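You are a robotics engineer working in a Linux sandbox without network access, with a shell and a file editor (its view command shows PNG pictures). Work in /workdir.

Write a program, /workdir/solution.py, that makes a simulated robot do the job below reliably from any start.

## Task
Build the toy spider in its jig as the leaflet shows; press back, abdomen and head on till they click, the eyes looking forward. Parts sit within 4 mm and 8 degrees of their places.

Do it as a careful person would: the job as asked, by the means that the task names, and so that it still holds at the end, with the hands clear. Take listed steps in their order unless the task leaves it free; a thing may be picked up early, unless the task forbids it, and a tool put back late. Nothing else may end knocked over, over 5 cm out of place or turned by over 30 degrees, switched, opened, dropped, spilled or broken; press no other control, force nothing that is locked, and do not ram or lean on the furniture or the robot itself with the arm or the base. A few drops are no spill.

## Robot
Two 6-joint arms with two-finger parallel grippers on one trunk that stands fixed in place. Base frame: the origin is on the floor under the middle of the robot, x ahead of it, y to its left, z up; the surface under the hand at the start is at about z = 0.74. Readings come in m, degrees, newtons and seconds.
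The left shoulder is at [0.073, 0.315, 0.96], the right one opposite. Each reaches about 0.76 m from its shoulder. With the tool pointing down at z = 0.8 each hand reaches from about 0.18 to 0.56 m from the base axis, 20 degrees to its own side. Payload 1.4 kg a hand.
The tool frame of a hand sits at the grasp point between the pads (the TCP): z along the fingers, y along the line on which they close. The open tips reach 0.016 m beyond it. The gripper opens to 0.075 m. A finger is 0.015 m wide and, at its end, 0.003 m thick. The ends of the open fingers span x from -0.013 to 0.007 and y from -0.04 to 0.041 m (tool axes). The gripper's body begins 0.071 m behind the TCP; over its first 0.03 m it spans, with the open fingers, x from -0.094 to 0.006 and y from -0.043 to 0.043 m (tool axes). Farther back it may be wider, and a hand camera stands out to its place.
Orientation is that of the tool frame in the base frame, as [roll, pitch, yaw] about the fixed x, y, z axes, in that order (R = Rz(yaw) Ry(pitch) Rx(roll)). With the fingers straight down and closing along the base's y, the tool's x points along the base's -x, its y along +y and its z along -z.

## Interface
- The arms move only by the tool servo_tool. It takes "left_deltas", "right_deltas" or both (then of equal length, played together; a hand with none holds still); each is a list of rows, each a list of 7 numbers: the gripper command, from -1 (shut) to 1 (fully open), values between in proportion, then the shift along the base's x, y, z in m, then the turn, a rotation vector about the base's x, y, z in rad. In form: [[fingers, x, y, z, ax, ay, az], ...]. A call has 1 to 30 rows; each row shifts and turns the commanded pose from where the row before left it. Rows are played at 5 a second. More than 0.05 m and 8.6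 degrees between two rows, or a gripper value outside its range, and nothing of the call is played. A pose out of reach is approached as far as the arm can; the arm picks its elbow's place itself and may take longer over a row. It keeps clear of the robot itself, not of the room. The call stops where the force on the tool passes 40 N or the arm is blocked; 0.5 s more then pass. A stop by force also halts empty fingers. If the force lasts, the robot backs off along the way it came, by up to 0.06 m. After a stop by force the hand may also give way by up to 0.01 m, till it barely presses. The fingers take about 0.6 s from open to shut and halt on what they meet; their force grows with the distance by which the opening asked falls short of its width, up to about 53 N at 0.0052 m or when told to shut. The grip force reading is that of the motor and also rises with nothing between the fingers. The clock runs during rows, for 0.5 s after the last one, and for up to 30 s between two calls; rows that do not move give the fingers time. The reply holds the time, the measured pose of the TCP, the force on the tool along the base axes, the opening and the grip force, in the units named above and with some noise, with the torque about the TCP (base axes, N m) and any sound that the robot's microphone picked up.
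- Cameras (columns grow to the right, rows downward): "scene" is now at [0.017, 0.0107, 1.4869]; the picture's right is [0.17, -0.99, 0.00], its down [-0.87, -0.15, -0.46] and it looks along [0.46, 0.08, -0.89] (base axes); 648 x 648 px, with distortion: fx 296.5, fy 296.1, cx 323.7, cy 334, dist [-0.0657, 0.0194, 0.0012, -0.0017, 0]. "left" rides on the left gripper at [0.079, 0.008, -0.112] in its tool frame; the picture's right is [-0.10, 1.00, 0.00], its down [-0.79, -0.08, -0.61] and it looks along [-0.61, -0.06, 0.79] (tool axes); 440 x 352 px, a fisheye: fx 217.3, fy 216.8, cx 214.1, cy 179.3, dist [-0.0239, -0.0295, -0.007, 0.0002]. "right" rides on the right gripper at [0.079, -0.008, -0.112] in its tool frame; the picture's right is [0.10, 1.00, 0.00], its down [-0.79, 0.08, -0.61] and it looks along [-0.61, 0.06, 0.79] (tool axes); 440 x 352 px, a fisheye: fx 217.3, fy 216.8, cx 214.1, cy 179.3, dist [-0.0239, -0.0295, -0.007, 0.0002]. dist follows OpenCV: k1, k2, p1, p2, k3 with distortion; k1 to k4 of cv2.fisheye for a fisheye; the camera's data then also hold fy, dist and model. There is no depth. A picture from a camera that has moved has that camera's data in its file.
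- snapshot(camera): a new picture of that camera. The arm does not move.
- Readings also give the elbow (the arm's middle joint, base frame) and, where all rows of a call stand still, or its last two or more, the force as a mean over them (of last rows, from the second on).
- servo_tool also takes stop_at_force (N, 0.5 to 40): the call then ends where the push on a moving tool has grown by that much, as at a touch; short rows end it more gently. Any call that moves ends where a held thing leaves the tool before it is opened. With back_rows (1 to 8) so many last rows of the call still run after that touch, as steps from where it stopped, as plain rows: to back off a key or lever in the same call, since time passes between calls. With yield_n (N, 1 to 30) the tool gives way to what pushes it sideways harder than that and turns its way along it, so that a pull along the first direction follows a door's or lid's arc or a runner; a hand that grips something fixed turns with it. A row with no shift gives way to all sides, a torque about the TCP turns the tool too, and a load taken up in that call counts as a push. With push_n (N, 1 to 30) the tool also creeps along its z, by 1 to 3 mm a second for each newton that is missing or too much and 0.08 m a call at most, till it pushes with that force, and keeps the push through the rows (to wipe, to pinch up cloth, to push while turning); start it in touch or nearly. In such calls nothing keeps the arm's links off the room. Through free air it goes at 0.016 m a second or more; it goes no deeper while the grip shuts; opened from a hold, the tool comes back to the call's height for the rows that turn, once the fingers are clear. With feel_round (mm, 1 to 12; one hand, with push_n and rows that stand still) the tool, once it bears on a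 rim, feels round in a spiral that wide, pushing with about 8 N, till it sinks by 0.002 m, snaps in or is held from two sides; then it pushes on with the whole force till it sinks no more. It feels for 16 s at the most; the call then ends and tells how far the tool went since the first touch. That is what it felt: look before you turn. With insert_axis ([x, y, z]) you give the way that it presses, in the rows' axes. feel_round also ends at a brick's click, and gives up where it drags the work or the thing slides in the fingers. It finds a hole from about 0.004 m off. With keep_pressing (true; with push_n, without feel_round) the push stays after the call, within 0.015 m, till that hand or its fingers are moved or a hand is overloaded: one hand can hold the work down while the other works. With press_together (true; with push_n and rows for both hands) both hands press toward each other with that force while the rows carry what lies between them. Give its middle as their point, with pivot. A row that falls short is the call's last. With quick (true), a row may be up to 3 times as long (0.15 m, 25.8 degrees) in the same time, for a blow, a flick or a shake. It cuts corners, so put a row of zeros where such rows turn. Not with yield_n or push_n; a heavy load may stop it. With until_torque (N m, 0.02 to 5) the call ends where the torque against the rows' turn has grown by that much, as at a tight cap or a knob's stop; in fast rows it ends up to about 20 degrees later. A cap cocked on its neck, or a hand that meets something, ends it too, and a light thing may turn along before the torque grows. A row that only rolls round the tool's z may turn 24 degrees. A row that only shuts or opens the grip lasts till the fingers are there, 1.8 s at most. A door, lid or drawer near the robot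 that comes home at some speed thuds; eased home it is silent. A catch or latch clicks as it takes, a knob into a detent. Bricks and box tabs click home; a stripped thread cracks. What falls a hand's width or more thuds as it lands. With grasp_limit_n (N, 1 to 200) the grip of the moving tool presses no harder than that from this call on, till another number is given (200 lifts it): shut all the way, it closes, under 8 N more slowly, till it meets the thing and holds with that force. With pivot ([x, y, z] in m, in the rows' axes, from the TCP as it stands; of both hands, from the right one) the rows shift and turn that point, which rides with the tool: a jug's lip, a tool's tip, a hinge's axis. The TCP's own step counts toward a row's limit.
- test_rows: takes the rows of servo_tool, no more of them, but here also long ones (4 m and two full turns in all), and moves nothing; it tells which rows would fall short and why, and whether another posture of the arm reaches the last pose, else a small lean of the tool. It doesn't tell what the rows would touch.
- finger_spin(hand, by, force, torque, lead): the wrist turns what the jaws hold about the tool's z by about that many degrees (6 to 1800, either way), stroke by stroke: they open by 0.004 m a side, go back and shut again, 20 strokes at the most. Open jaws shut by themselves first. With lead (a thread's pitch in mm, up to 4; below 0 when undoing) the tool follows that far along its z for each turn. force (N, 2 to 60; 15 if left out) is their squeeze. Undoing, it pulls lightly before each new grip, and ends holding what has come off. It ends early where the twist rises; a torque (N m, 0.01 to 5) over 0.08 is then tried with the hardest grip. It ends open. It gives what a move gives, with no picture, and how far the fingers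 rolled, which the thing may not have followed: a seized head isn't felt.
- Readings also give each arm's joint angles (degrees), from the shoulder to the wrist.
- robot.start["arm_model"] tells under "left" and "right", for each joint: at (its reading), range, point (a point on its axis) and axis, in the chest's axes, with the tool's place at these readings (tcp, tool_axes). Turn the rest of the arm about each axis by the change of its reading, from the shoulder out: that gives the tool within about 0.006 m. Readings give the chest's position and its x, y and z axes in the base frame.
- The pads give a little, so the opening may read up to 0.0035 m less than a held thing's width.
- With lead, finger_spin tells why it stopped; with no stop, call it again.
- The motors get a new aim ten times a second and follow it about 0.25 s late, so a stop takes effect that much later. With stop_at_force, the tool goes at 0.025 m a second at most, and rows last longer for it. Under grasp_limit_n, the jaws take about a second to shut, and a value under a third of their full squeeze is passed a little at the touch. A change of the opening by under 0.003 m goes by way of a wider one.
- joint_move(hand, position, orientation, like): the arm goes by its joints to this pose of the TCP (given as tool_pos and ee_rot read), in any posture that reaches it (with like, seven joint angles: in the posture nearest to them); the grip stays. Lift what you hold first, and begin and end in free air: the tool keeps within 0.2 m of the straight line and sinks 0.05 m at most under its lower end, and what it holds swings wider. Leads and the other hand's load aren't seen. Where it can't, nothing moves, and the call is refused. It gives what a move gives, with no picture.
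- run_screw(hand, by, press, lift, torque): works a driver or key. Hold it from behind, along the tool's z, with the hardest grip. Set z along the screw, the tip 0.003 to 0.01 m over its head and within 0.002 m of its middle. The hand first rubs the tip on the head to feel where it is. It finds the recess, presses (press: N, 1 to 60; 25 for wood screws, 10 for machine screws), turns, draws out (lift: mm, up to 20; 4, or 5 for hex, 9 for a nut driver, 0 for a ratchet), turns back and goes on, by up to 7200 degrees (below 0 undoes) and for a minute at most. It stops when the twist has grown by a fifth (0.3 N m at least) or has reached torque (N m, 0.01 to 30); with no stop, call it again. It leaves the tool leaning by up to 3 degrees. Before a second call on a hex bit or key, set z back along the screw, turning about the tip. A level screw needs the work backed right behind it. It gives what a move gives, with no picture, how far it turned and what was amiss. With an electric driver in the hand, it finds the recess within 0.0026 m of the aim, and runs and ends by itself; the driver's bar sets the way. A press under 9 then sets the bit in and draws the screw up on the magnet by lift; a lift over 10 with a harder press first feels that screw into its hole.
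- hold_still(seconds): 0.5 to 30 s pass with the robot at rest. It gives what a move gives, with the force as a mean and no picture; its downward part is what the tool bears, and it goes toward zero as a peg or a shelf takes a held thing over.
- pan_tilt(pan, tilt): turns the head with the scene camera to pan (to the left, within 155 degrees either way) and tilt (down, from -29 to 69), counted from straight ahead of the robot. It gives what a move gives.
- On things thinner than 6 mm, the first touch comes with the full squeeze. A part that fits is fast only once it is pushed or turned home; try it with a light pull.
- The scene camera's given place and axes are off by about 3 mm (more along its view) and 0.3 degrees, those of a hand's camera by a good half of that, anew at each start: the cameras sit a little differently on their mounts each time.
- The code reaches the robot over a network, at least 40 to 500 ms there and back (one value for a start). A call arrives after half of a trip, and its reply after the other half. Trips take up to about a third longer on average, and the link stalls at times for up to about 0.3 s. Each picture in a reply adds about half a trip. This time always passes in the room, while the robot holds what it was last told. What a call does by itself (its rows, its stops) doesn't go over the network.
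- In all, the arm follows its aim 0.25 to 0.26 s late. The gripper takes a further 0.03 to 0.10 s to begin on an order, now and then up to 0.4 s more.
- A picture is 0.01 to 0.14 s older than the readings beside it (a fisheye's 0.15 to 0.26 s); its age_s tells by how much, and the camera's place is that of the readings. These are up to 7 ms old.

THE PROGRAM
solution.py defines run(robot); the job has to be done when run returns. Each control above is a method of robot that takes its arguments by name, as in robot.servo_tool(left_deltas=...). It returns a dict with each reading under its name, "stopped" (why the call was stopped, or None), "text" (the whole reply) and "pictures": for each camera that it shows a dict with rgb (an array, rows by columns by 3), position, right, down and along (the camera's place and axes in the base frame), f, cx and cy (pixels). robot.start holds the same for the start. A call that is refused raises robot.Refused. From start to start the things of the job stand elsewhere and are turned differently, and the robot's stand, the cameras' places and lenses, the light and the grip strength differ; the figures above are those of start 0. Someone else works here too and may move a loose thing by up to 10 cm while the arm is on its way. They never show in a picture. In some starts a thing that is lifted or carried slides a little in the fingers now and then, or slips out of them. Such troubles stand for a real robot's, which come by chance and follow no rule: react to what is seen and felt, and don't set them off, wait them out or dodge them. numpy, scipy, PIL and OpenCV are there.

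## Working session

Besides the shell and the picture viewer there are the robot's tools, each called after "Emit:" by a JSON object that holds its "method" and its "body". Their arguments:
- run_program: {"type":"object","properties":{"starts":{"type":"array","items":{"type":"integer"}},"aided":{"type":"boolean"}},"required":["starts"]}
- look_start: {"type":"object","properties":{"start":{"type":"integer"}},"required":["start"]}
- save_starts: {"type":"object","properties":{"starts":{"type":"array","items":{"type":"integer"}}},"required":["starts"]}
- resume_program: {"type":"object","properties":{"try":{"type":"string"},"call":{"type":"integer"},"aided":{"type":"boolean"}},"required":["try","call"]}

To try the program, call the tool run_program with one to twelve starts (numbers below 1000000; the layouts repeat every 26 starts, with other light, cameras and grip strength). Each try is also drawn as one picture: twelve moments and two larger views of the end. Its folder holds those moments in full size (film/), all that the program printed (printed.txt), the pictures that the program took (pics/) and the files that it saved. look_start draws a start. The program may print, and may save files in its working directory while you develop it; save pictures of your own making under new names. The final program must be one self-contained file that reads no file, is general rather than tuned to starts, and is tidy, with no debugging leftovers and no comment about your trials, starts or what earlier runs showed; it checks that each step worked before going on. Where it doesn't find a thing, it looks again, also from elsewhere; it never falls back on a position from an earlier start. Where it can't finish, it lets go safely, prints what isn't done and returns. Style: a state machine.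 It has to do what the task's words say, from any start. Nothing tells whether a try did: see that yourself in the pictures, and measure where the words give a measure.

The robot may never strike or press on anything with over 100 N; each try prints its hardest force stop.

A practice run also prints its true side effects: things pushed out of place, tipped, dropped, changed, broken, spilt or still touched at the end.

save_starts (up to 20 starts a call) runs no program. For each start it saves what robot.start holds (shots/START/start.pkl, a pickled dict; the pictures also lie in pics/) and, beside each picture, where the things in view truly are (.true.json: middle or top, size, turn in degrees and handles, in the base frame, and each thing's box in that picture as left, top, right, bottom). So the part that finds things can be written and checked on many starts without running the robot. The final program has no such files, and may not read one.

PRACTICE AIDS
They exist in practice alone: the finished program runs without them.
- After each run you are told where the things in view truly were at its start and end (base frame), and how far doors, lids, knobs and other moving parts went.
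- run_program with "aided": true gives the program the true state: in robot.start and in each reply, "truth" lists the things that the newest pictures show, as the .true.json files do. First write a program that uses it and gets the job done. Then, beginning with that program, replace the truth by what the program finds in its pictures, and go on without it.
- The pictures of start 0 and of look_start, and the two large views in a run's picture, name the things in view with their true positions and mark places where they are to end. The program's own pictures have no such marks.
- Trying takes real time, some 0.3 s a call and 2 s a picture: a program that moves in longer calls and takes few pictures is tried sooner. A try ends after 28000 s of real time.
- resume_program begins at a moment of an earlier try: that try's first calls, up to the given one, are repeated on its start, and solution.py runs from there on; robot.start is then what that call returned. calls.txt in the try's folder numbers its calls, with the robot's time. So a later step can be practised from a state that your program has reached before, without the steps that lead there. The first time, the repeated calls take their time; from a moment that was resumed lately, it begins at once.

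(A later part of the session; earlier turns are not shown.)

```bash
cd /workdir && wc -l src/*.py
```

```text
    89 src/a_geo.py
    64 src/b_cam.py
   197 src/c_solid.py
    62 src/d_kin.py
    34 src/e1.py
    36 src/e2.py
    69 src/e3.py
    39 src/e4.py
   120 src/e_shapes.py
   215 src/f_fit.py
   225 src/g_arm.py
   193 src/h_plan.py
   218 src/i_bench.py
   404 src/j_job.py
    68 src/k0.py
    21 src/m1.py
    60 src/x0.py
    89 src/x1.py
    62 src/x2.py
    23 src/x3.py
    22 src/x4.py
    76 src/z_log.py
  2386 total
```

```bash
cd /workdir && cat src/j_job.py
```

```text
# ---------------------------------------------------------------- the job

# Where to aim, try by try, from the place that the pictures give: mm along the line of sight and across it.
AIMS = [(0, 0), (-1, 0), (0, 0), (-2, 0), (1.5, 0), (-1, 1), (-1, -1), (-3, 0), (0.5, 1.5), (0.5, -1.5),
        (-2, 1.5), (-2, -1.5), (3, 0), (-4.5, 0)]
TOUCH = 4.5         # newtons; more than the joints' friction shows on a slow descent
WORK_AREA = np.array([(-0.45, -0.4, -1), (0.1, 0.4, 1)])      # round the jig
MOST_TROUBLES, MOST_MOVES = 20, 50

State = enum.Enum("State", "CHOOSE SURVEY CALIBRATE SEARCH INSPECT FETCH PLAN APPROACH PICK LIFT CARRY AIM INSERT "
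                           "PRESS SET_DOWN RELEASE RECOVER PUT_ASIDE LET_GO FINISH DONE")


def name_of(step):
    shape, place = step
    where = f"{'front' if place[0, 3] < 0 else 'rear'} {'right' if place[1, 3] > 0 else 'left'} " * shape.is_leg
    return f"the spider's {where}{shape.name}"


class Builder:
    """The state machine. Each state is a method of the same name, which returns the next state."""

    def __init__(self, robot):
        self.robot, self.bench = robot, Bench()
        self.arms = [Arm(robot, name) for name in HANDS]
        self.unfetched, self.inspections = [BACK, ABDOMEN, HEAD], [BACK, None]
        self.arm, self.part, self.grasp, self.origin = self.arms[0], None, None, None
        self.base, self.place = None, None      # where the part is going: its place on the belly, or on the table
        self.tries, self.setbacks = 0, 0        # in the present move
        self.moves, self.troubles = 0, 0        # in the whole job

    def run(self):
        state = State.CHOOSE
        while state is not State.DONE and self.troubles < 2 * MOST_TROUBLES:
            note("STATE", state.name, f"t={self.arm.reply['t']:.0f}")  # dbg
            try:
                state = getattr(self, state.name.lower())()
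            except (Trouble, self.robot.Refused) as trouble:
                print(f"In state {state.name}: {trouble}.")
                note("TROUBLE", trouble)  # dbg
                if getattr(trouble, "lost", None):
                    self.bench.lose(trouble.lost)
                self.setbacks, self.troubles, state = self.setbacks + 1, self.troubles + 1, State.RECOVER
        names = ", ".join(map(name_of, self.todo()))
        print(f"Not seen in place: {names}." if names else "The spider is built.")

    # ---- helpers

    def todo(self):
        """The leaflet's steps that are still open."""
        taken = [t.place[:3, 3] for t in self.bench.things if t.base is self.bench.belly]
        return [(shape, place) for shape, place in STEPS if all(norm(place[:3, 3] - p) > MM for p in taken)]

    def goals(self, shape, place):
        T = self.bench.belly.pose @ place
        return turned(T, shape) if shape.round else T[None]

    def use(self, arm):
        """Park every arm but this one."""
        for other in self.arms:
            if other is not arm:
                self.arm = other
                other.park()
        self.arm = arm or self.arm

    def overview(self):
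        self.use(None)
        return Picture(self.robot.snapshot(camera="scene")["pictures"]["scene"])

    def begin(self, move, goals):
        self.use(move.arm)
        self.part, self.grasp, self.origin = move.part, move.grasp, move.part.pose
        self.base = self.bench.belly if any(np.allclose(move.goal, T) for T in goals) else None
        self.place = inv(self.base.pose) @ move.goal if self.base else move.goal
        self.tries, self.setbacks, self.moves = 0, 0, self.moves + 1
        note("=====", move.part.shape.name, move.arm.name, bool(self.base), round(move.cost), move.grasp.width * 1000, tilt(-move.goal @ move.grasp.pose) / DEG)  # dbg
        return State.APPROACH

    def goal(self, height=0.0):
        """The pose that the part is to take, or one above it."""
        return shifted(self.base.pose @ self.place if self.base else self.place, UP * height)

    def tool_at(self, height):
        """The tool's pose for the present try, with the part so high above its goal.

        The aim is a little short where a touch would push the part away from the hand, as when the hand lies flat.
        """
        T = self.goal(height) @ inv(self.arm.in_hand)
        short = max(np.interp(tilt(-T) / DEG, (40, 60), (0, 2.2)), 1.2 * (self.grasp.width < 0.01 or self.part.shape is HEAD))
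        sight = unit((self.goal() - T @ self.arm.mount)[:3, 3] * (1, 1, 0))
        along, across = AIMS[self.tries]
        return shifted(T, ((along - short) * sight + across * np.cross(UP, sight)) * MM)

    def height(self):
        return (self.part.pose - self.goal())[2, 3]

    def line_up(self, target, sight, within):
        """Come to rest at the tool pose that target() gives once sight() has corrected it."""
        arm = self.arm

        def miss():
            tip = apply(arm.in_hand, -UP * TAB * bool(arm.held and self.part.shape.is_leg))
            return norm((apply(target(), tip) - apply(arm.pose, tip)) * (1, 1, 0.4))

        for _ in range(4):
            arm.settle(target(), UP if arm.held else way_out(target()))
            if not sight():
                raise Trouble(f"the {self.part.shape.name} does not lie as was thought")
            note("miss", miss() / MM)  # dbg
            if miss() < 4 * MM:
                break
        for _ in range(3):
            if miss() > within:
                arm.settle(target(), UP if arm.held else way_out(target()))
        note("MISS", miss() / MM)  # dbg
        if miss() > 4 * MM:
            raise Trouble(f"the {arm.name} hand did not get where it should")

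    def sight_part(self):
        """Find the part where it stands, and tell whether that is about as was thought."""
        picture, before = self.arm.look(), self.part.pose
        for thing in filter(None, (self.part.base, self.part)):
            if not self.bench.sight(self.arm, picture, thing):
                raise Trouble(f"the {thing.shape.name} is not seen where it was", thing)
        change = difference(self.part.pose, before)
        return norm(change[:3]) < 0.012 and norm(change[3:]) < 12 * DEG

    def sight_load(self):
        """Find the part in the fingers, and the jig if the part goes there. Tells whether the part was seen."""
        picture = self.arm.look()
        seen = self.bench.sight_held(self.arm, picture, self.grasp)
        if self.base and not self.bench.sight_jig(self.arm, picture):
            raise Trouble("the jig was not recognised")
        if Planner([self.arm], self.bench, self.part).room(self.goal() @ inv(self.arm.in_hand), self.arm.width) < -3 * MM:
            raise Trouble(f"the {self.part.shape.name} has slid too far in the fingers")
        note("load", twist(inv(self.goal()) @ self.part.pose) / spread(1, 1), truth_of(self.part))  # dbg
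        return seen

    def hunt(self, part, place):
        """Seek a part round a place, without taking the hand among the tall things beside the work."""
        place = np.clip(place, *(self.bench.belly.heart + WORK_AREA))
        self.use(min(self.arms, key=lambda arm: norm(arm.kin.base - place)))
        return self.bench.hunt([self.arm.look_down_at(place, aside) for aside in (-0.04, 0.04)], part, place)

    def lower(self, poses):
        """Go down through some tool poses till the part bears on something, and tell whether it does."""
        for T in poses:
            self.arm.move(T, step=2 * MM, rest=2)
            note("down", self.arm.pose[2, 3] / MM, self.arm.push)  # dbg
            if self.arm.push > TOUCH:
                return True
        return False

    def try_again(self):
        self.tries = (self.tries + 1) % len(AIMS)
        if self.tries == 0:
            raise Trouble(f"the {self.part.shape.name} does not go into its place")
        self.arm.move(shifted(self.arm.pose, UP * max(8 * MM, TAB + 6 * MM - self.height())), rest=0)
        return State.AIM

    # ---- states: finding and planning

    def choose(self):
        bench, todo = self.bench, self.todo()
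        if self.troubles > MOST_TROUBLES or self.moves > MOST_MOVES:
            print("Too much has gone wrong to go on.")
            return State.FINISH
        if bench.missing:
            return State.SURVEY
        if any(arm.sighted_at is None for arm in self.arms):
            return State.CALIBRATE
        if bench.strays:
            return State.SEARCH
        if self.unfetched:
            return State.FETCH
        if (todo[0][0] if todo else None) in self.inspections:
            return State.INSPECT
        return State.PLAN if todo else State.FINISH

    def survey(self):
        """Find the whole kit, turning the head for another look while something is missing."""
        for glance in (None, (0, 58), (25, 55), (-25, 55), (0, 45)):
            if glance:
                self.robot.pan_tilt(pan=glance[0], tilt=glance[1])
            if self.bench.survey(self.overview()):
                return State.CHOOSE
        print("Some of the kit is not to be seen.")
        return State.FINISH

    def calibrate(self):
        """Let an arm find its camera's seat, and its own true pose by the jig."""
        arm = [arm for arm in self.arms if arm.sighted_at is None][-1]
        self.use(arm)
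        arm.leaflet = self.bench.leaflet
        arm.find_mount()
        for aside in (0, 0.05, -0.05):
            if self.bench.sight_jig(arm, arm.look_down_at(self.bench.belly.heart, aside)):
                return State.CHOOSE
        raise Trouble("the jig was not recognised")

    def search(self):
        """Look closely wherever a stray part may have got to, the likeliest places first."""
        bench, part = self.bench, self.bench.strays[0]
        others = [t for t in bench.things + [bench.leaflet] if t is not part]
        glimpses = [] if part.shape.is_leg else [t.heart for t in sweep(self.overview(), part.shape, others, 3, 12)]
        grid = sorted(bench.belly.heart + box((-0.2, 0.05), steps(0.4, 0.19), (0,)), key=lambda p: norm(p - part.heart))
        places = np.array([*glimpses[:1], part.heart, apply(self.origin, part.shape.heart), *glimpses, *grid])
        for place in best_apart(-np.arange(len(places)), places, lambda a, b: norm((a - b)[:, :2]) < 0.06, 20):
            if self.hunt(part, place) and (norm((part.heart - place)[:2]) < 0.06 or self.hunt(part, part.heart)):
                bench.regain(part)
                return State.CHOOSE
        print(f"The {part.shape.name} is not to be found.")
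        return State.FINISH

    def inspect(self):
        """See that everything fitted is still in its place: before the back locks the legs in, and at the end."""
        bench, unseen = self.bench, self.bench.on(self.bench.belly)
        for arm, aside in itertools.product(sorted(self.arms, key=lambda arm: arm.parked), (0, 0.06, -0.06)):
            if unseen:
                self.use(arm)
                picture = arm.look_down_at(bench.belly.heart, aside)
                if bench.sight_jig(arm, picture):
                    unseen = [part for part in unseen if not bench.sight_fitted(picture, part)]
        for part in unseen:
            note("NOT SEEN", part.shape.name)  # dbg
            bench.lose(part)
        return State.CHOOSE if self.inspections.pop(0) else State.FINISH

    def fetch(self):
        """Bring a part nearer beforehand if the half-built spider would be in the way."""
        bench, shape = self.bench, self.unfetched[0]
        part, number = bench.of(shape)[0], [other for other, _ in STEPS].index(shape)
        goals = self.goals(*STEPS[number])
        built = [Thing(other, bench.belly.pose @ place) for other, place in STEPS[:number]]
        if not Planner(self.arms, bench, part, built).move(part.pose, turned(goals[0], shape), most=HANDY):
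            move = Planner(self.arms, bench, part).detour(goals)
            if move and norm((move.goal - part.pose)[:3, 3]) > 0.1:
                return self.begin(move, goals)
        self.unfetched.pop(0)
        return State.CHOOSE

    def plan(self):
        """Pick the part, the arm and the grasp for the next step, leaving good ones for the steps to come."""
        bench, todo = self.bench, self.todo()
        shape = todo[0][0]
        goals = [self.goals(*step) for step in todo if step[0] is shape]
        planners = [Planner(self.arms, bench, t) for t in bench.of(shape) if t.base is not bench.belly]
        moves = [[planner.fitting(planner.part.pose, poses) for planner in planners] for poses in goals]
        chosen = linear_sum_assignment([[move.cost if move else 300 for move in row] for row in moves])[1][0]
        move = planners[chosen].first_move(goals[0])
        if not move:
            print(f"The {shape.name} can't be grasped.")
            return State.FINISH
        return self.begin(move, goals[0])

    # ---- states: one move

    def approach(self):
        """Look at the part from above, and plan anew if it lies otherwise than was thought."""
        self.arm.travel(shifted(self.origin @ self.grasp.pose, UP * 0.03), self.grasp.opening_before)
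        return State.PICK if self.sight_part() else State.CHOOSE

    def pick(self):
        arm, part, grasp = self.arm, self.part, self.grasp
        arm.in_hand, arm.clicked = inv(grasp.pose) @ pose(p=grasp.point), False
        back = way_out(part.pose @ grasp.pose) * 0.014
        self.line_up(lambda: shifted(part.pose @ grasp.pose, back), self.sight_part, 1.2 * MM)
        arm.move(part.pose @ grasp.pose)
        note("at grasp", twist(inv(part.pose @ grasp.pose) @ arm.pose) / spread(1, 1), arm.push)  # dbg
        arm.grip(0)
        note("closed", arm.width * 1000, arm.push)  # dbg
        if not -3.5 * MM < arm.width - grasp.width < 2 * MM:
            part.failed.append(grasp.pose)
            raise Trouble(f"the fingers missed the {part.shape.name}")
        arm.held, arm.in_hand, arm.held_width = part, inv(arm.pose) @ part.pose, arm.width
        return State.LIFT

    def lift(self):
        """A leg is leant toward the middle of its rack, and rocked if the light rack still hangs on its tab."""
        arm, part, rack = self.arm, self.part, self.part.base
        T, tab, part.base = arm.pose, part.pose[:3, 3] - UP * TAB / 2, None
        axis = unit(np.cross(UP, rack.heart - tab)) if rack else np.zeros(3)
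        rocking = motions_about(tab, np.array([(3, 0), (7, 0), (3, 4), (-2, 0), (3, -4)]) @ (axis, np.cross(UP, axis)) * DEG) @ T
        for way in ([shifted(rocking[0], UP * 2 * MM)], [shifted(R, UP * (TAB + 4 * MM)) for R in rocking]):
            arm.move(*way, shifted(rocking[0], UP * 0.022))
            picture = arm.look()
            seen = self.bench.sight_held(arm, picture, self.grasp)
            note("lifted", truth_of(part))  # dbg
            if not rack or self.bench.sight(arm, picture, rack):
                if not seen:
                    raise Trouble(f"the {part.shape.name} is not seen in the fingers")
                mishap(self)  # dbg
                return State.CARRY
        print("The rack is not seen to stay on the table.")
        part.failed.append(self.grasp.pose)
        return State.LET_GO

    def carry(self):
        self.arm.travel(self.tool_at(0))
        if not self.sight_load():
            raise Trouble(f"the {self.part.shape.name} is not seen in the fingers")
        return State.AIM if self.base else State.SET_DOWN

    def aim(self):
        self.line_up(lambda: self.tool_at(TAB + 4 * MM), self.sight_load, 0.8 * MM)
        return State.INSERT if self.part.shape.is_leg else State.PRESS

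    def insert(self):
        """Feel for the socket, then slide the leg home."""
        arm = self.arm
        arm.move(self.tool_at(TAB - 6 * MM), step=2 * MM, rest=2)
        note("PECK", self.tries, self.height() / MM, arm.push)  # dbg
        if arm.push < TOUCH and self.height() > TAB - 2.5 * MM:
            arm.move(self.tool_at(TAB - 8.5 * MM), step=2 * MM, rest=2)
            note("deeper", self.height() / MM, arm.push)  # dbg
        if arm.push < TOUCH:
            arm.move(self.tool_at(-1 * MM), step=2 * MM, rest=2)
            note("home", self.height() / MM, arm.push)  # dbg
        self.sight_load()
        if self.height() > TAB - 3 * MM:
            return self.try_again()
        if self.height() > 2 * MM:
            arm.move(self.goal(-2 * MM) @ inv(arm.in_hand), step=2 * MM, rest=2)
            note("again", self.height() / MM, arm.push)  # dbg
            self.sight_load()
        return State.RELEASE if self.height() < 5 * MM else self.try_again()

    def press(self):
        """Push the part on to its peg till it is heard to click."""
        arm = self.arm
        for height in np.arange(3, -14, -3) * MM:
            arm.move(self.tool_at(height), step=1.6 * MM, rest=2)
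            note("PRESS", self.tries, height / MM, self.height() / MM, arm.push)  # dbg
            if arm.clicked:
                return State.RELEASE
            if arm.push > (9 if self.height() > 4 * MM else 20):
                break
        arm.move(arm.pose)
        return State.RELEASE if arm.clicked else self.try_again()

    def set_down(self):
        self.arm.settle(self.tool_at(12 * MM))
        if not self.lower(self.tool_at(height * MM) for height in np.arange(5, -16, -2.5)):
            raise Trouble(f"the {self.part.shape.name} did not come down on the table")
        return State.RELEASE

    def release(self):
        """Ease off, let go, and see that the part stays in its place."""
        arm, part, bench = self.arm, self.part, self.bench
        arm.held = None
        if self.base:
            part.seat(self.base, self.place)
        else:
            part.pose = self.place
        if arm.push > TOUCH:
            arm.move(arm.pose, rest=0)
        arm.withdraw(self.grasp.opening_after)
        if self.base:
            picture = arm.look()
            if bench.sight_jig(arm, picture) and not bench.sight_fitted(picture, part) and not arm.clicked:
                raise Trouble(f"the {part.shape.name} is not seen in its place", part)
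        elif part.shape.is_leg or tilt(self.origin) > DEG:
            bench.lose(part)        # it may have settled otherwise than it was laid
        return State.CHOOSE

    # ---- states: after a trouble, and the end

    def recover(self):
        """Get the hand clear. A part that is still held gets a second try, then it is put down."""
        arm = self.arm
        if not arm.held:
            arm.withdraw(max(arm.opening, self.grasp.opening_before if self.grasp else 0))
            return State.CHOOSE
        if arm.clicked:
            return State.RELEASE
        if self.setbacks > 3:
            return State.LET_GO
        arm.move(shifted(arm.pose, UP * 0.02))
        return State.CARRY if self.setbacks == 1 and self.troubles <= MOST_TROUBLES else State.PUT_ASIDE

    def put_aside(self):
        """Take the part to a free place on the table, to be grasped anew there."""
        self.part.failed.append(self.grasp.pose)
        self.base, self.tries = None, 0
        self.place = Planner([self.arm], self.bench, self.part).aside(self.grasp)
        return State.LET_GO if self.place is None else State.CARRY

    def let_go(self):
        """The last resort: lower the part straight down till it bears on something."""
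        arm, part = self.arm, self.part
        T, gap = arm.pose, apply(part.pose, part.shape.cloud)[:, 2].min() - TABLE_Z
        arm.held = None
        self.bench.lose(part)
        self.lower(shifted(T, -UP * depth) for depth in np.arange(3 * MM, gap + 0.01, 3 * MM))
        return State.RECOVER

    def finish(self):
        self.use(None)
        self.robot.snapshot(camera="scene")  # dbg
        return State.DONE


def run(robot):
    Builder(robot).run()
```

```bash
cd /workdir && cat src/g_arm.py src/h_plan.py
```

```text
# ---------------------------------------------------------------- one arm

WIDE = 0.075                        # the jaws' full opening
SAFE_Z = TABLE_Z + 0.085            # whatever stays above this height passes over the kit
TRUNK = np.array([0.175, 0.915])    # x and z of the upper front edge of the robot's trunk, with a little room
SLACK = np.array([1.0, 1.0, 1.5, 0.7, 1.3, 1.3]) * DEG      # more than each joint's friction and play take up


class Trouble(Exception):
    """A step did not work; `lost` is a thing that has to be found anew."""

    def __init__(self, text, lost=None):
        super().__init__(text)
        self.lost = lost


def hand_parts(opening):
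    """The shapes of the hand with their poses in the tool's frame."""
    fingers = [(shape, pose(p=EY * side * opening / 2)) for side, shape in FINGERS.items()]
    return fingers + [(PALM, np.eye(4)), (CAMERA, np.eye(4))]


HAND_CORNERS = thinned(np.vstack([apply(T, shape.solid.corners) for shape, T in hand_parts(WIDE)]), 8 * MM)


def difference(A, B):
    """The shift and the turn, along the room's axes, that lead from pose B to pose A."""
    return np.r_[A[:3, 3] - B[:3, 3], rotvec(A[:3, :3] @ B[:3, :3].T)]


def changed(T, change):
    """The pose that differs from T by this much."""
    return pose(rot(change[3:]) @ T[:3, :3], T[:3, 3] + change[:3])


def way_out(T):
    """The steepest direction in which open jaws can leave what lies between them."""
    return unit(UP - T[:3, 1] * T[2, 1])


def intrusion(leaflet, points, margin):
    """How far some points must draw back to keep a margin from the leaflet."""
    x, y, z = apply(inv(leaflet.pose), points).T
    depth, half, height = LEAFLET_SIZE * MM
    return np.max((x - z * depth / height + margin)[(np.abs(y) < half + margin) & (z < height + margin)], initial=0)


class Arm:
    """Moves by true poses. It learns from sightings how its readings err, and from these how it trails."""

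    def __init__(self, robot, name):
        self.robot, self.name, self.kin = robot, name, Kinematics(robot.start, name)
        self.error = np.zeros(9)                # of the joint readings, then of the base's place
        self.doubt = np.diag(np.r_[np.full(6, 2.5 * DEG), np.full(3, 6 * MM)] ** 2)
        self.trails = []                        # joint angles, and how far the tool came to rest from its command there
        self.sighted_at, self.leaflet, self.parked, self.clicked = None, None, False, False
        self.held, self.in_hand, self.held_width, self.opening = None, np.eye(4), 0.0, WIDE
        self.take(robot.start)
        self.command = self.read
        self.mount = inv(self.read) @ Picture(robot.start["pictures"][name]).pose

    def take(self, reply):
        self.reply = reply
        self.listen(reply)
        turn = Rotation.from_euler("xyz", reply[self.name + "_ee_rot"], degrees=True)
        self.read = pose(turn.as_matrix(), reply[self.name + "_tool_pos"])
        self.joints, self.width = self.kin.inverse(self.read), reply[self.name + "_width"]
        self.push = reply.get(self.name + "_mean force", reply[self.name + "_force"])[2]
        self.update()

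    def listen(self, reply):
        sounds = [line for line in reply.get("text", "").splitlines() if "heard" in line]
        self.clicked |= any("snap" in line or "click" in line for line in sounds)

    def update(self):
        self.pose = shifted(self.kin.forward(self.joints + self.error[:6])[0], self.error[6:])
        if self.held:
            self.held.pose = self.pose @ self.in_hand

    def correct(self, T):
        """Learn that the tool truly stands at T."""
        travel = 0.0 if self.sighted_at is None else norm(self.joints - self.sighted_at)
        self.doubt[:6, :6] += np.eye(6) * (0.15 * DEG + 0.008 * travel) ** 2
        J = np.c_[self.kin.forward(self.joints + self.error[:6])[1], np.eye(6)[:, :3]]
        gain = self.doubt @ J.T @ np.linalg.inv(J @ self.doubt @ J.T + np.diag(spread(0.1, 0.05) ** 2))
        for _ in range(4):
            self.error += gain @ difference(T, self.pose)
            self.update()
        self.doubt -= gain @ J @ self.doubt
        self.sighted_at = self.joints

    def joints_for(self, poses):
        return self.kin.inverse(pose(p=-self.error[6:]) @ poses) - self.error[:6]

    def margin(self, poses):
        """How far inside its reach the arm is at some tool poses and on the way down to them."""
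        poses = np.reshape(poses, (-1, 4, 4))
        x, z = (poses[:, i, :3] @ HAND_CORNERS.T + poses[:, i, 3:] - edge for i, edge in zip((0, 2), TRUNK))
        margins = [self.kin.margin(pose(p=UP * up - self.error[6:]) @ poses, self.error[:6]) for up in (0, 0.07)]
        return np.min(margins + [np.maximum(x, z).min(1) / (2 * MM)], 0)

    def strain(self, poses):
        """What it costs to work at some tool poses, near the end of the reach or with the wrist rolled far."""
        roll = np.abs(self.kin.inverse(poses)[..., 5]).ravel()
        return 2 * roll + np.interp(self.margin(poses), (0, 4, 14), (60, 7, 0), left=np.inf)

    def trail(self, q):
        """How far the tool will rest from its command, judging by the nearest postures so far."""
        if not self.trails:
            return np.zeros(6)
        postures, trails = map(np.array, zip(*self.trails))
        return np.average(trails, 0, (norm(postures - q) ** 2 + (6 * DEG) ** 2) ** -2)

    def play(self, rows):
        """Play rows of shift and turn, and tell whether they all went through."""
        for first in range(0, len(rows), 30):
            grip = np.clip(2 * self.opening / WIDE - 1, -1, 1)
            deltas = [[float(v) for v in (grip, *row)] for row in rows[first:first + 30]]
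            self.take(self.robot.servo_tool(**{self.name + "_deltas": deltas}))
            for row in deltas:
                self.command = changed(self.command, row[1:])
            short = "out of reach" in self.reply["text"]
            if short or self.reply["stopped"]:
                self.command = self.read
            if self.held and (self.width < 0.6 * self.held_width or "left the tool" in self.reply["text"]):
                part, self.held = self.held, None
                raise Trouble(f"the {part.shape.name} slipped out of the fingers", part)
            if short:
                return False
            if self.reply["stopped"]:
                raise Trouble(f"the {self.name} arm met something")
        return True

    def through(self, path, step, rest):
        """Command a path of joint readings, in straight rows of at most `step` (for all or for each), then rest."""
        rows, last = [], self.command
        for q, most in zip(np.clip(path, *(self.kin.limits + (2 * DEG, -2 * DEG)).T), np.broadcast_to(step, len(path))):
            goal = changed(self.kin.forward(q)[0], self.trail(q))
            change, last = difference(goal, last), goal
            count = int(max(norm(change[:3]) / most, norm(change[3:]) / (7 * DEG))) + 1
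            rows += [change / count] * count
        self.parked = False
        return self.play(rows + [np.zeros(6)] * rest)

    def move(self, *poses, step=4 * MM, rest=1):
        return self.through(self.joints_for(np.array(poses)), step, rest)

    def grip(self, opening):
        self.opening = opening
        self.play([np.zeros(6)] * 2)

    def withdraw(self, opening):
        """Open the jaws and take them off what lay between them."""
        self.held = None
        self.grip(opening)
        self.move(shifted(self.pose, way_out(self.pose) * 0.024), step=6 * MM)

    def above(self, T):
        """A tool pose raised till hand and load pass over the kit, and kept off the leaflet and the trunk."""
        load = [apply(self.in_hand, self.held.shape.cloud)] if self.held else []
        points = apply(T, np.vstack([HAND_CORNERS] + load))
        shift = UP * max(0.0, SAFE_Z - points[:, 2].min())
        shift += EX * np.max(TRUNK[0] + 0.01 - points[(points + shift)[:, 2] < TRUNK[1] + 0.01, 0], initial=0)
        if self.leaflet:
            shift -= EX * intrusion(self.leaflet, points + shift, 0.025)
        return shifted(T, shift)

    def travel(self, T, opening=None):
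        """Rise, then swing over the kit till the tool stands above T. The jaws change only once they are clear."""
        if opening is not None:
            if opening != self.opening and self.above(self.pose)[2, 3] > self.pose[2, 3] + 5 * MM:
                self.move(self.above(self.pose), step=0.02, rest=0)
            self.opening = opening
        first, last = self.kin.inverse([self.above(self.pose), self.above(T)])
        count = int(np.abs((last - first) / (3, 5, 6, 6, 6, 6)).max() / DEG) + 2
        path = [self.above(self.kin.forward(q)[0]) for q in np.linspace(first, last, count)]
        if not self.move(*path, step=0.04) and norm(self.pose[:3, 3] - path[-1][:3, 3]) > 0.03:
            raise Trouble(f"the {self.name} arm was held up on its way")

    def settle(self, T, back=UP):
        """Come to rest at T, always from the same side, so that friction and play repeat."""
        start, goal = self.joints_for(np.array([shifted(T, back * 0.01), T]))
        run_up = start + SLACK * np.r_[1, np.sign(start - goal)[1:4], 1, 1]
        if self.through([start, run_up, run_up, start, goal], np.array([12, 10, 10, 6, 4]) * MM, 1):
            self.trails.append((goal, difference(self.command, self.read)))
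        note("settle", difference(T, self.pose) / spread(1, 1), self.push)  # dbg

    def park(self):
        if not self.parked:
            aside = (0.2, 0.16 * np.sign(self.kin.base[1]), 0.04)
            self.travel(pose(np.diag([-1.0, 1, -1]), self.kin.base + aside))
            self.parked = True

    def look_down_at(self, point, aside=0.0):
        """Take a picture of a place on the table from above, so far to one side of it."""
        out = unit((point - self.kin.base) * (1, 1, 0))
        across = np.cross(UP, out)
        over = np.r_[point[:2], TABLE_Z + 0.112] + across * aside
        poses = np.array([self.above(pose(rot(-across * lean * DEG) @ np.c_[-out, across, -UP], over - out * short))
                          for short in np.arange(0.02, 0.44, 0.02) for lean in range(0, 41, 10)])
        T = poses[np.minimum(self.margin(poses), 12).argmax()]
        self.travel(shifted(T, UP * 0.01), 0.01)
        self.settle(T)
        return self.look()

    def look(self):
        reply = self.robot.snapshot(camera=self.name)
        self.listen(reply)
        picture = Picture(reply["pictures"][self.name])
        picture.pose, picture.pivot = self.pose @ self.mount, inv(self.mount)
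        picture.hidden_by = [(shape.solid, picture.pivot @ T) for shape, T in hand_parts(self.width)[:3]]
        return picture

    def find_mount(self):
        """Learn where the camera sits on the hand from the outline of the fingers."""
        for opening, doubt in ((WIDE, 2.0), (0.02, 0.5)):
            self.grip(opening)
            picture = self.look()
            picture.pose, picture.pivot, picture.hidden_by = self.mount, np.eye(4), []
            parts = [Thing(*part) for part in hand_parts(self.width)[:3]]
            adjust({picture: spread(doubt, doubt / 10)}, {part: FIXED for part in parts[:2]}, parts, (5, 3, 1.5))
            note("mount", twist(inv(self.mount) @ picture.pose) / spread(1, 1))  # dbg
            self.mount = picture.pose


# ---------------------------------------------------------------- grasps and ways

class Grasp(collections.namedtuple("Grasp", "pose point width cost")):
    """The tool's pose in a part's frame, and the point of the part that lies between the pads."""

    @classmethod
    def at(cls, point, closing, pointing, spot, width, cost):
        """The jaws close along `closing` and point along `pointing`; `spot` is the point in the tool's frame (mm)."""
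        R = np.c_[np.cross(closing, pointing), closing, pointing]
        return cls(pose(R, point - R @ spot * MM), point, width, cost)

    @property
    def opening_before(self):
        return min(WIDE, self.width + (0.012 if self.width < 0.02 else 0.02))

    @property
    def opening_after(self):
        return self.width + 0.007


def leg_grasps(shape):
    """Best across the rim of the knee, which shows the leg from its side; else by the knee's faces or the shin."""
    knee, hip = shape.heart, HIP * MM
    shin, thigh = unit(shape.ankle - knee), unit(hip - knee)
    fork = unit(shin + thigh)
    rim = np.cross(fork, EY)
    for flip, lean in itertools.product((1, -1), steps(60, 5)):
        c, s, cost = np.cos(lean * DEG), np.sin(lean * DEG), abs(lean) / 3 + max(0, abs(lean) - 50) / 2
        depth = 7.8 * c - np.hypot(2.8 * s, 4.2 * c)        # any deeper, the tips would meet thigh and shin
        yield Grasp.at(knee, flip * rim, rot(rim * lean * DEG) @ fork, (-1.5, 0, 16 - depth), 0.014, cost)
        yield Grasp.at(knee, flip * EY, rot(EY * lean * DEG) @ -UP, (-3, 0, 6), 0.012, cost + 25)
        for slant in (-15, 0, 15):
            R = rot(shin * lean * DEG) @ rot(EY * slant * DEG)
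            yield Grasp.at((knee + shape.ankle) / 2 + 1.5 * MM * shin, flip * R @ EY, R @ np.cross(EY, shin),
                           (-3.5, 0, 10), 0.006, cost + abs(slant) / 3 + 33)
    for flip, face, limb, slant in itertools.product((1, -1), (EY, -EY), (shin, thigh), steps(40, 10)):     # as it lies
        closing = flip * np.cross(EY, limb)
        yield Grasp.at(knee + 0.019 * limb, closing, rot(closing * slant * DEG) @ face,
                       (-1.5, 0, 13.3 + abs(slant) / 20), 0.006, abs(slant) / 3 + 80)


def round_grasps(shape):
    """Across the widest part, by the very tips where the hand lies flat to reach far; the head best by its ears."""
    kinds = [(lean, (-3.5, 0, 6), 0) for lean in steps(45, 5) if shape is not BACK]
    kinds += [(lean, (-1.5, 0, 12), 5) for lean in steps(45, 5)]
    kinds += [(side * lean, (-1.5, 0, z), extra) for side in (1, -1)
              for lean, z, extra in ((48, 12, 5), (51, 12, 5), (54, 12, 5), (57, 12, 5), (55, 15, 20), (59, 15, 20))]
    for yaw, (lean, spot, extra) in itertools.product(np.arange(0, 360, 10), kinds):
        closing = level(yaw * DEG)
        cost = abs(lean + 15) / 3 + extra + (shape is HEAD) * 20 * (1 + closing[1])
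        yield Grasp.at(shape.heart, closing, rot(closing * lean * DEG) @ -UP, spot, 2 * shape.radius, cost)


GRASPS = {shape: list((leg_grasps if shape.is_leg else round_grasps)(shape))
          for shape in (SHORT_LEG, LONG_LEG, BACK, ABDOMEN, HEAD)}


def grasps_for(shape, T):
    """The grasps for a part at pose T. A round one that has tumbled is taken along the axis that rights it."""
    if shape.is_leg:
        return GRASPS[shape]
    tip = motions_about(shape.heart, rotvec(facing(T[2, :3])))[0]
    grasps = [grasp._replace(pose=tip @ grasp.pose) for grasp in GRASPS[shape]]
    return [grasp for grasp in grasps if abs(grasp.pose[2, 1]) < (0.1 if shape is BACK else 0.3)]


def turned(T, shape, step=10):
    """A part's pose, turned to all sides."""
    return motions_about(apply(T, shape.heart), np.outer(np.arange(0, 360, step) * DEG, UP)) @ T


def laid(shape, up, spot):
    """The poses, to all sides, of a part on the table with this direction of its own pointing up."""
    R = facing(up).T
    x, y, _ = spot - R @ shape.heart
    return turned(pose(R, (x, y, TABLE_Z - (shape.solid.corners @ up).min())), shape, 30)


ROOMY = 4 * MM
HANDY = 43          # a move that costs more is worth a way round
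Move = collections.namedtuple("Move", "cost arm part grasp goal")


class Planner:
    """Finds the arm and the grasp that take one part somewhere."""

    def __init__(self, arms, bench, part, to_come=()):
        self.arms, self.bench, self.part, self.cloud, self.known = arms, bench, part, bench.cloud(part, to_come), {}

    def room(self, T, opening):
        """How much more room the hand has at a pose than it needs."""
        points, spare = apply(inv(T), self.cloud[norm(self.cloud - T[:3, 3]) < 0.2]), ROOMY
        spare -= intrusion(self.bench.leaflet, apply(T, HAND_CORNERS), 8 * MM + ROOMY)
        for (shape, P), need in zip(hand_parts(opening), (0.5 * MM, 0.5 * MM, 4.5 * MM, 3 * MM)):
            corners = apply(P, shape.solid.corners)
            spare = min(spare, apply(T, corners)[:, 2].min() - TABLE_Z - need)
            if spare < -ROOMY:
                break
            near = points[(np.maximum(corners.min(0) - points, points - corners.max(0)) < need + spare).all(1)]
            spare = min(spare, shape.solid.distance(apply(inv(P), near)).min(initial=1) - need)
        return spare

    def cramp(self, T, opening):
        """What it costs that the hand has little room at a pose or on its way out of it."""
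        key = (*T[:3].round(3).flat, opening)
            out, spare = way_out(T) * 0.012, ROOMY
            for shift in (0 * UP, out, 2 * out, 2 * out + 0.025 * UP):
                if spare >= 0:
                    spare = min(spare, self.room(shifted(T, shift), opening))
            self.known[key] = 50 * (1 - spare / ROOMY) ** 2 if spare >= 0 else np.inf

    def move(self, start, goals, grasps=None, most=np.inf):
        """The cheapest move of the part from one pose to any of some others, or None."""
        grasps, goals = grasps or grasps_for(self.part.shape, start), np.reshape(goals, (-1, 4, 4))
        poses, options = np.array([grasp.pose for grasp in grasps]), []
        for arm in self.arms:
            first = arm.strain(start @ poses) + [grasp.cost for grasp in grasps]
            for tried in self.part.failed:
                first += 60 * (np.trace(inv(tried) @ poses, axis1=1, axis2=2) > 3.85)
            usable = np.flatnonzero(first < most)
            costs = first[usable] + arm.strain(goals[:, None] @ poses[usable]).reshape(len(goals), len(usable))
            options += [Move(costs[i, j], arm, self.part, grasps[usable[j]], goals[i])
                        for i, j in np.argwhere(costs < most)]
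        best = None
        for move in sorted(options, key=lambda option: option.cost):
            cost, grasp = move.cost, move.grasp
            for T, opening in ((start, grasp.opening_before), (move.goal, grasp.opening_after)):
                if cost < most:
                    cost += self.cramp(T @ grasp.pose, opening)
            if cost < most:
                best, most = move._replace(cost=cost), cost
        return best

    def fitting(self, start, goals, most=np.inf):
        """The cheapest move on to the belly, or None. A round part must stand upright, and the head face the camera."""
        shape = self.part.shape
        grasps = [g for g in GRASPS[shape] if shape is not HEAD or abs(heading(g.pose[:, 0])) < 85 * DEG]
        return self.move(start, goals, grasps, most) if shape.is_leg or tilt(start) < DEG else None

    def free_spots(self):
        """A few places with room round them on the table before the jig, the handiest first."""
        x, y, _ = self.bench.belly.heart
        spots = box(np.arange(0.3, x, 0.02), y + steps(0.24, 0.02), (TABLE_Z,))
        room = cKDTree(self.cloud[:, :2]).query(spots[:, :2])[0] - 0.02 * self.part.shape.is_leg
        stretch = np.min([np.abs(norm((spots - arm.kin.base)[:, :2]) - 0.37) for arm in self.arms], 0)
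        chosen = []
        for i in np.argsort(stretch + 0.2 * np.abs(spots[:, 1]) - 2 * np.minimum(room, 0.09)):
            if room[i] > 0.05 and all(norm(spots[i] - other) > 0.07 for other in chosen):
                chosen.append(spots[i])
        return chosen[:4]

    def detour(self, goals, most=np.inf):
        """The first move of a way to the goals that leads over the table, or None.

        A part that can't be laid right side up at once is tipped as far that way as the hand can.
        """
        shape, now = self.part.shape, self.part.pose
        ways = []
        for spot, up in itertools.product(self.free_spots(), shape.rests):
            stops = [T for T in laid(shape, up, spot) if self.fitting(T, goals, most)]
            move = self.move(now, stops)
            if move:
                return move
            ways += [(spot, up)] * bool(stops)
        for short, (spot, up) in itertools.product(np.array([20, 50, 70, 80]) * DEG, ways):
            if up @ now[2, :3] < np.cos(short + 20 * DEG):
                tipped = laid(shape, rot(shape.tipping_axis(up, now[2, :3]) * short) @ up, spot)
                stops = (T for T in laid(shape, now[2, :3], spot) if self.move(T, tipped))
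                move = self.move(now, tipped) or self.move(now, list(stops))
                if move:
                    return move
        return None

    def first_move(self, goals):
        """The best first move toward the goals, or None."""
        for most in (np.inf,) if self.part.shape.is_leg else (HANDY, np.inf):
            move = self.fitting(self.part.pose, goals, most) or self.detour(goals, most - 8)
            if move:
                return move
        return None

    def aside(self, grasp):
        """A pose on the table in which the part, held by this grasp, can be laid down, or None."""
        shape = self.part.shape
        for up, spot in itertools.product((*shape.rests, self.part.pose[2, :3]), self.free_spots()):
            moves = list(filter(None, (self.move(T, T, [grasp]) for T in laid(shape, up, spot))))
            if moves:
                return min(moves, key=lambda move: move.cost).goal
        return None
```

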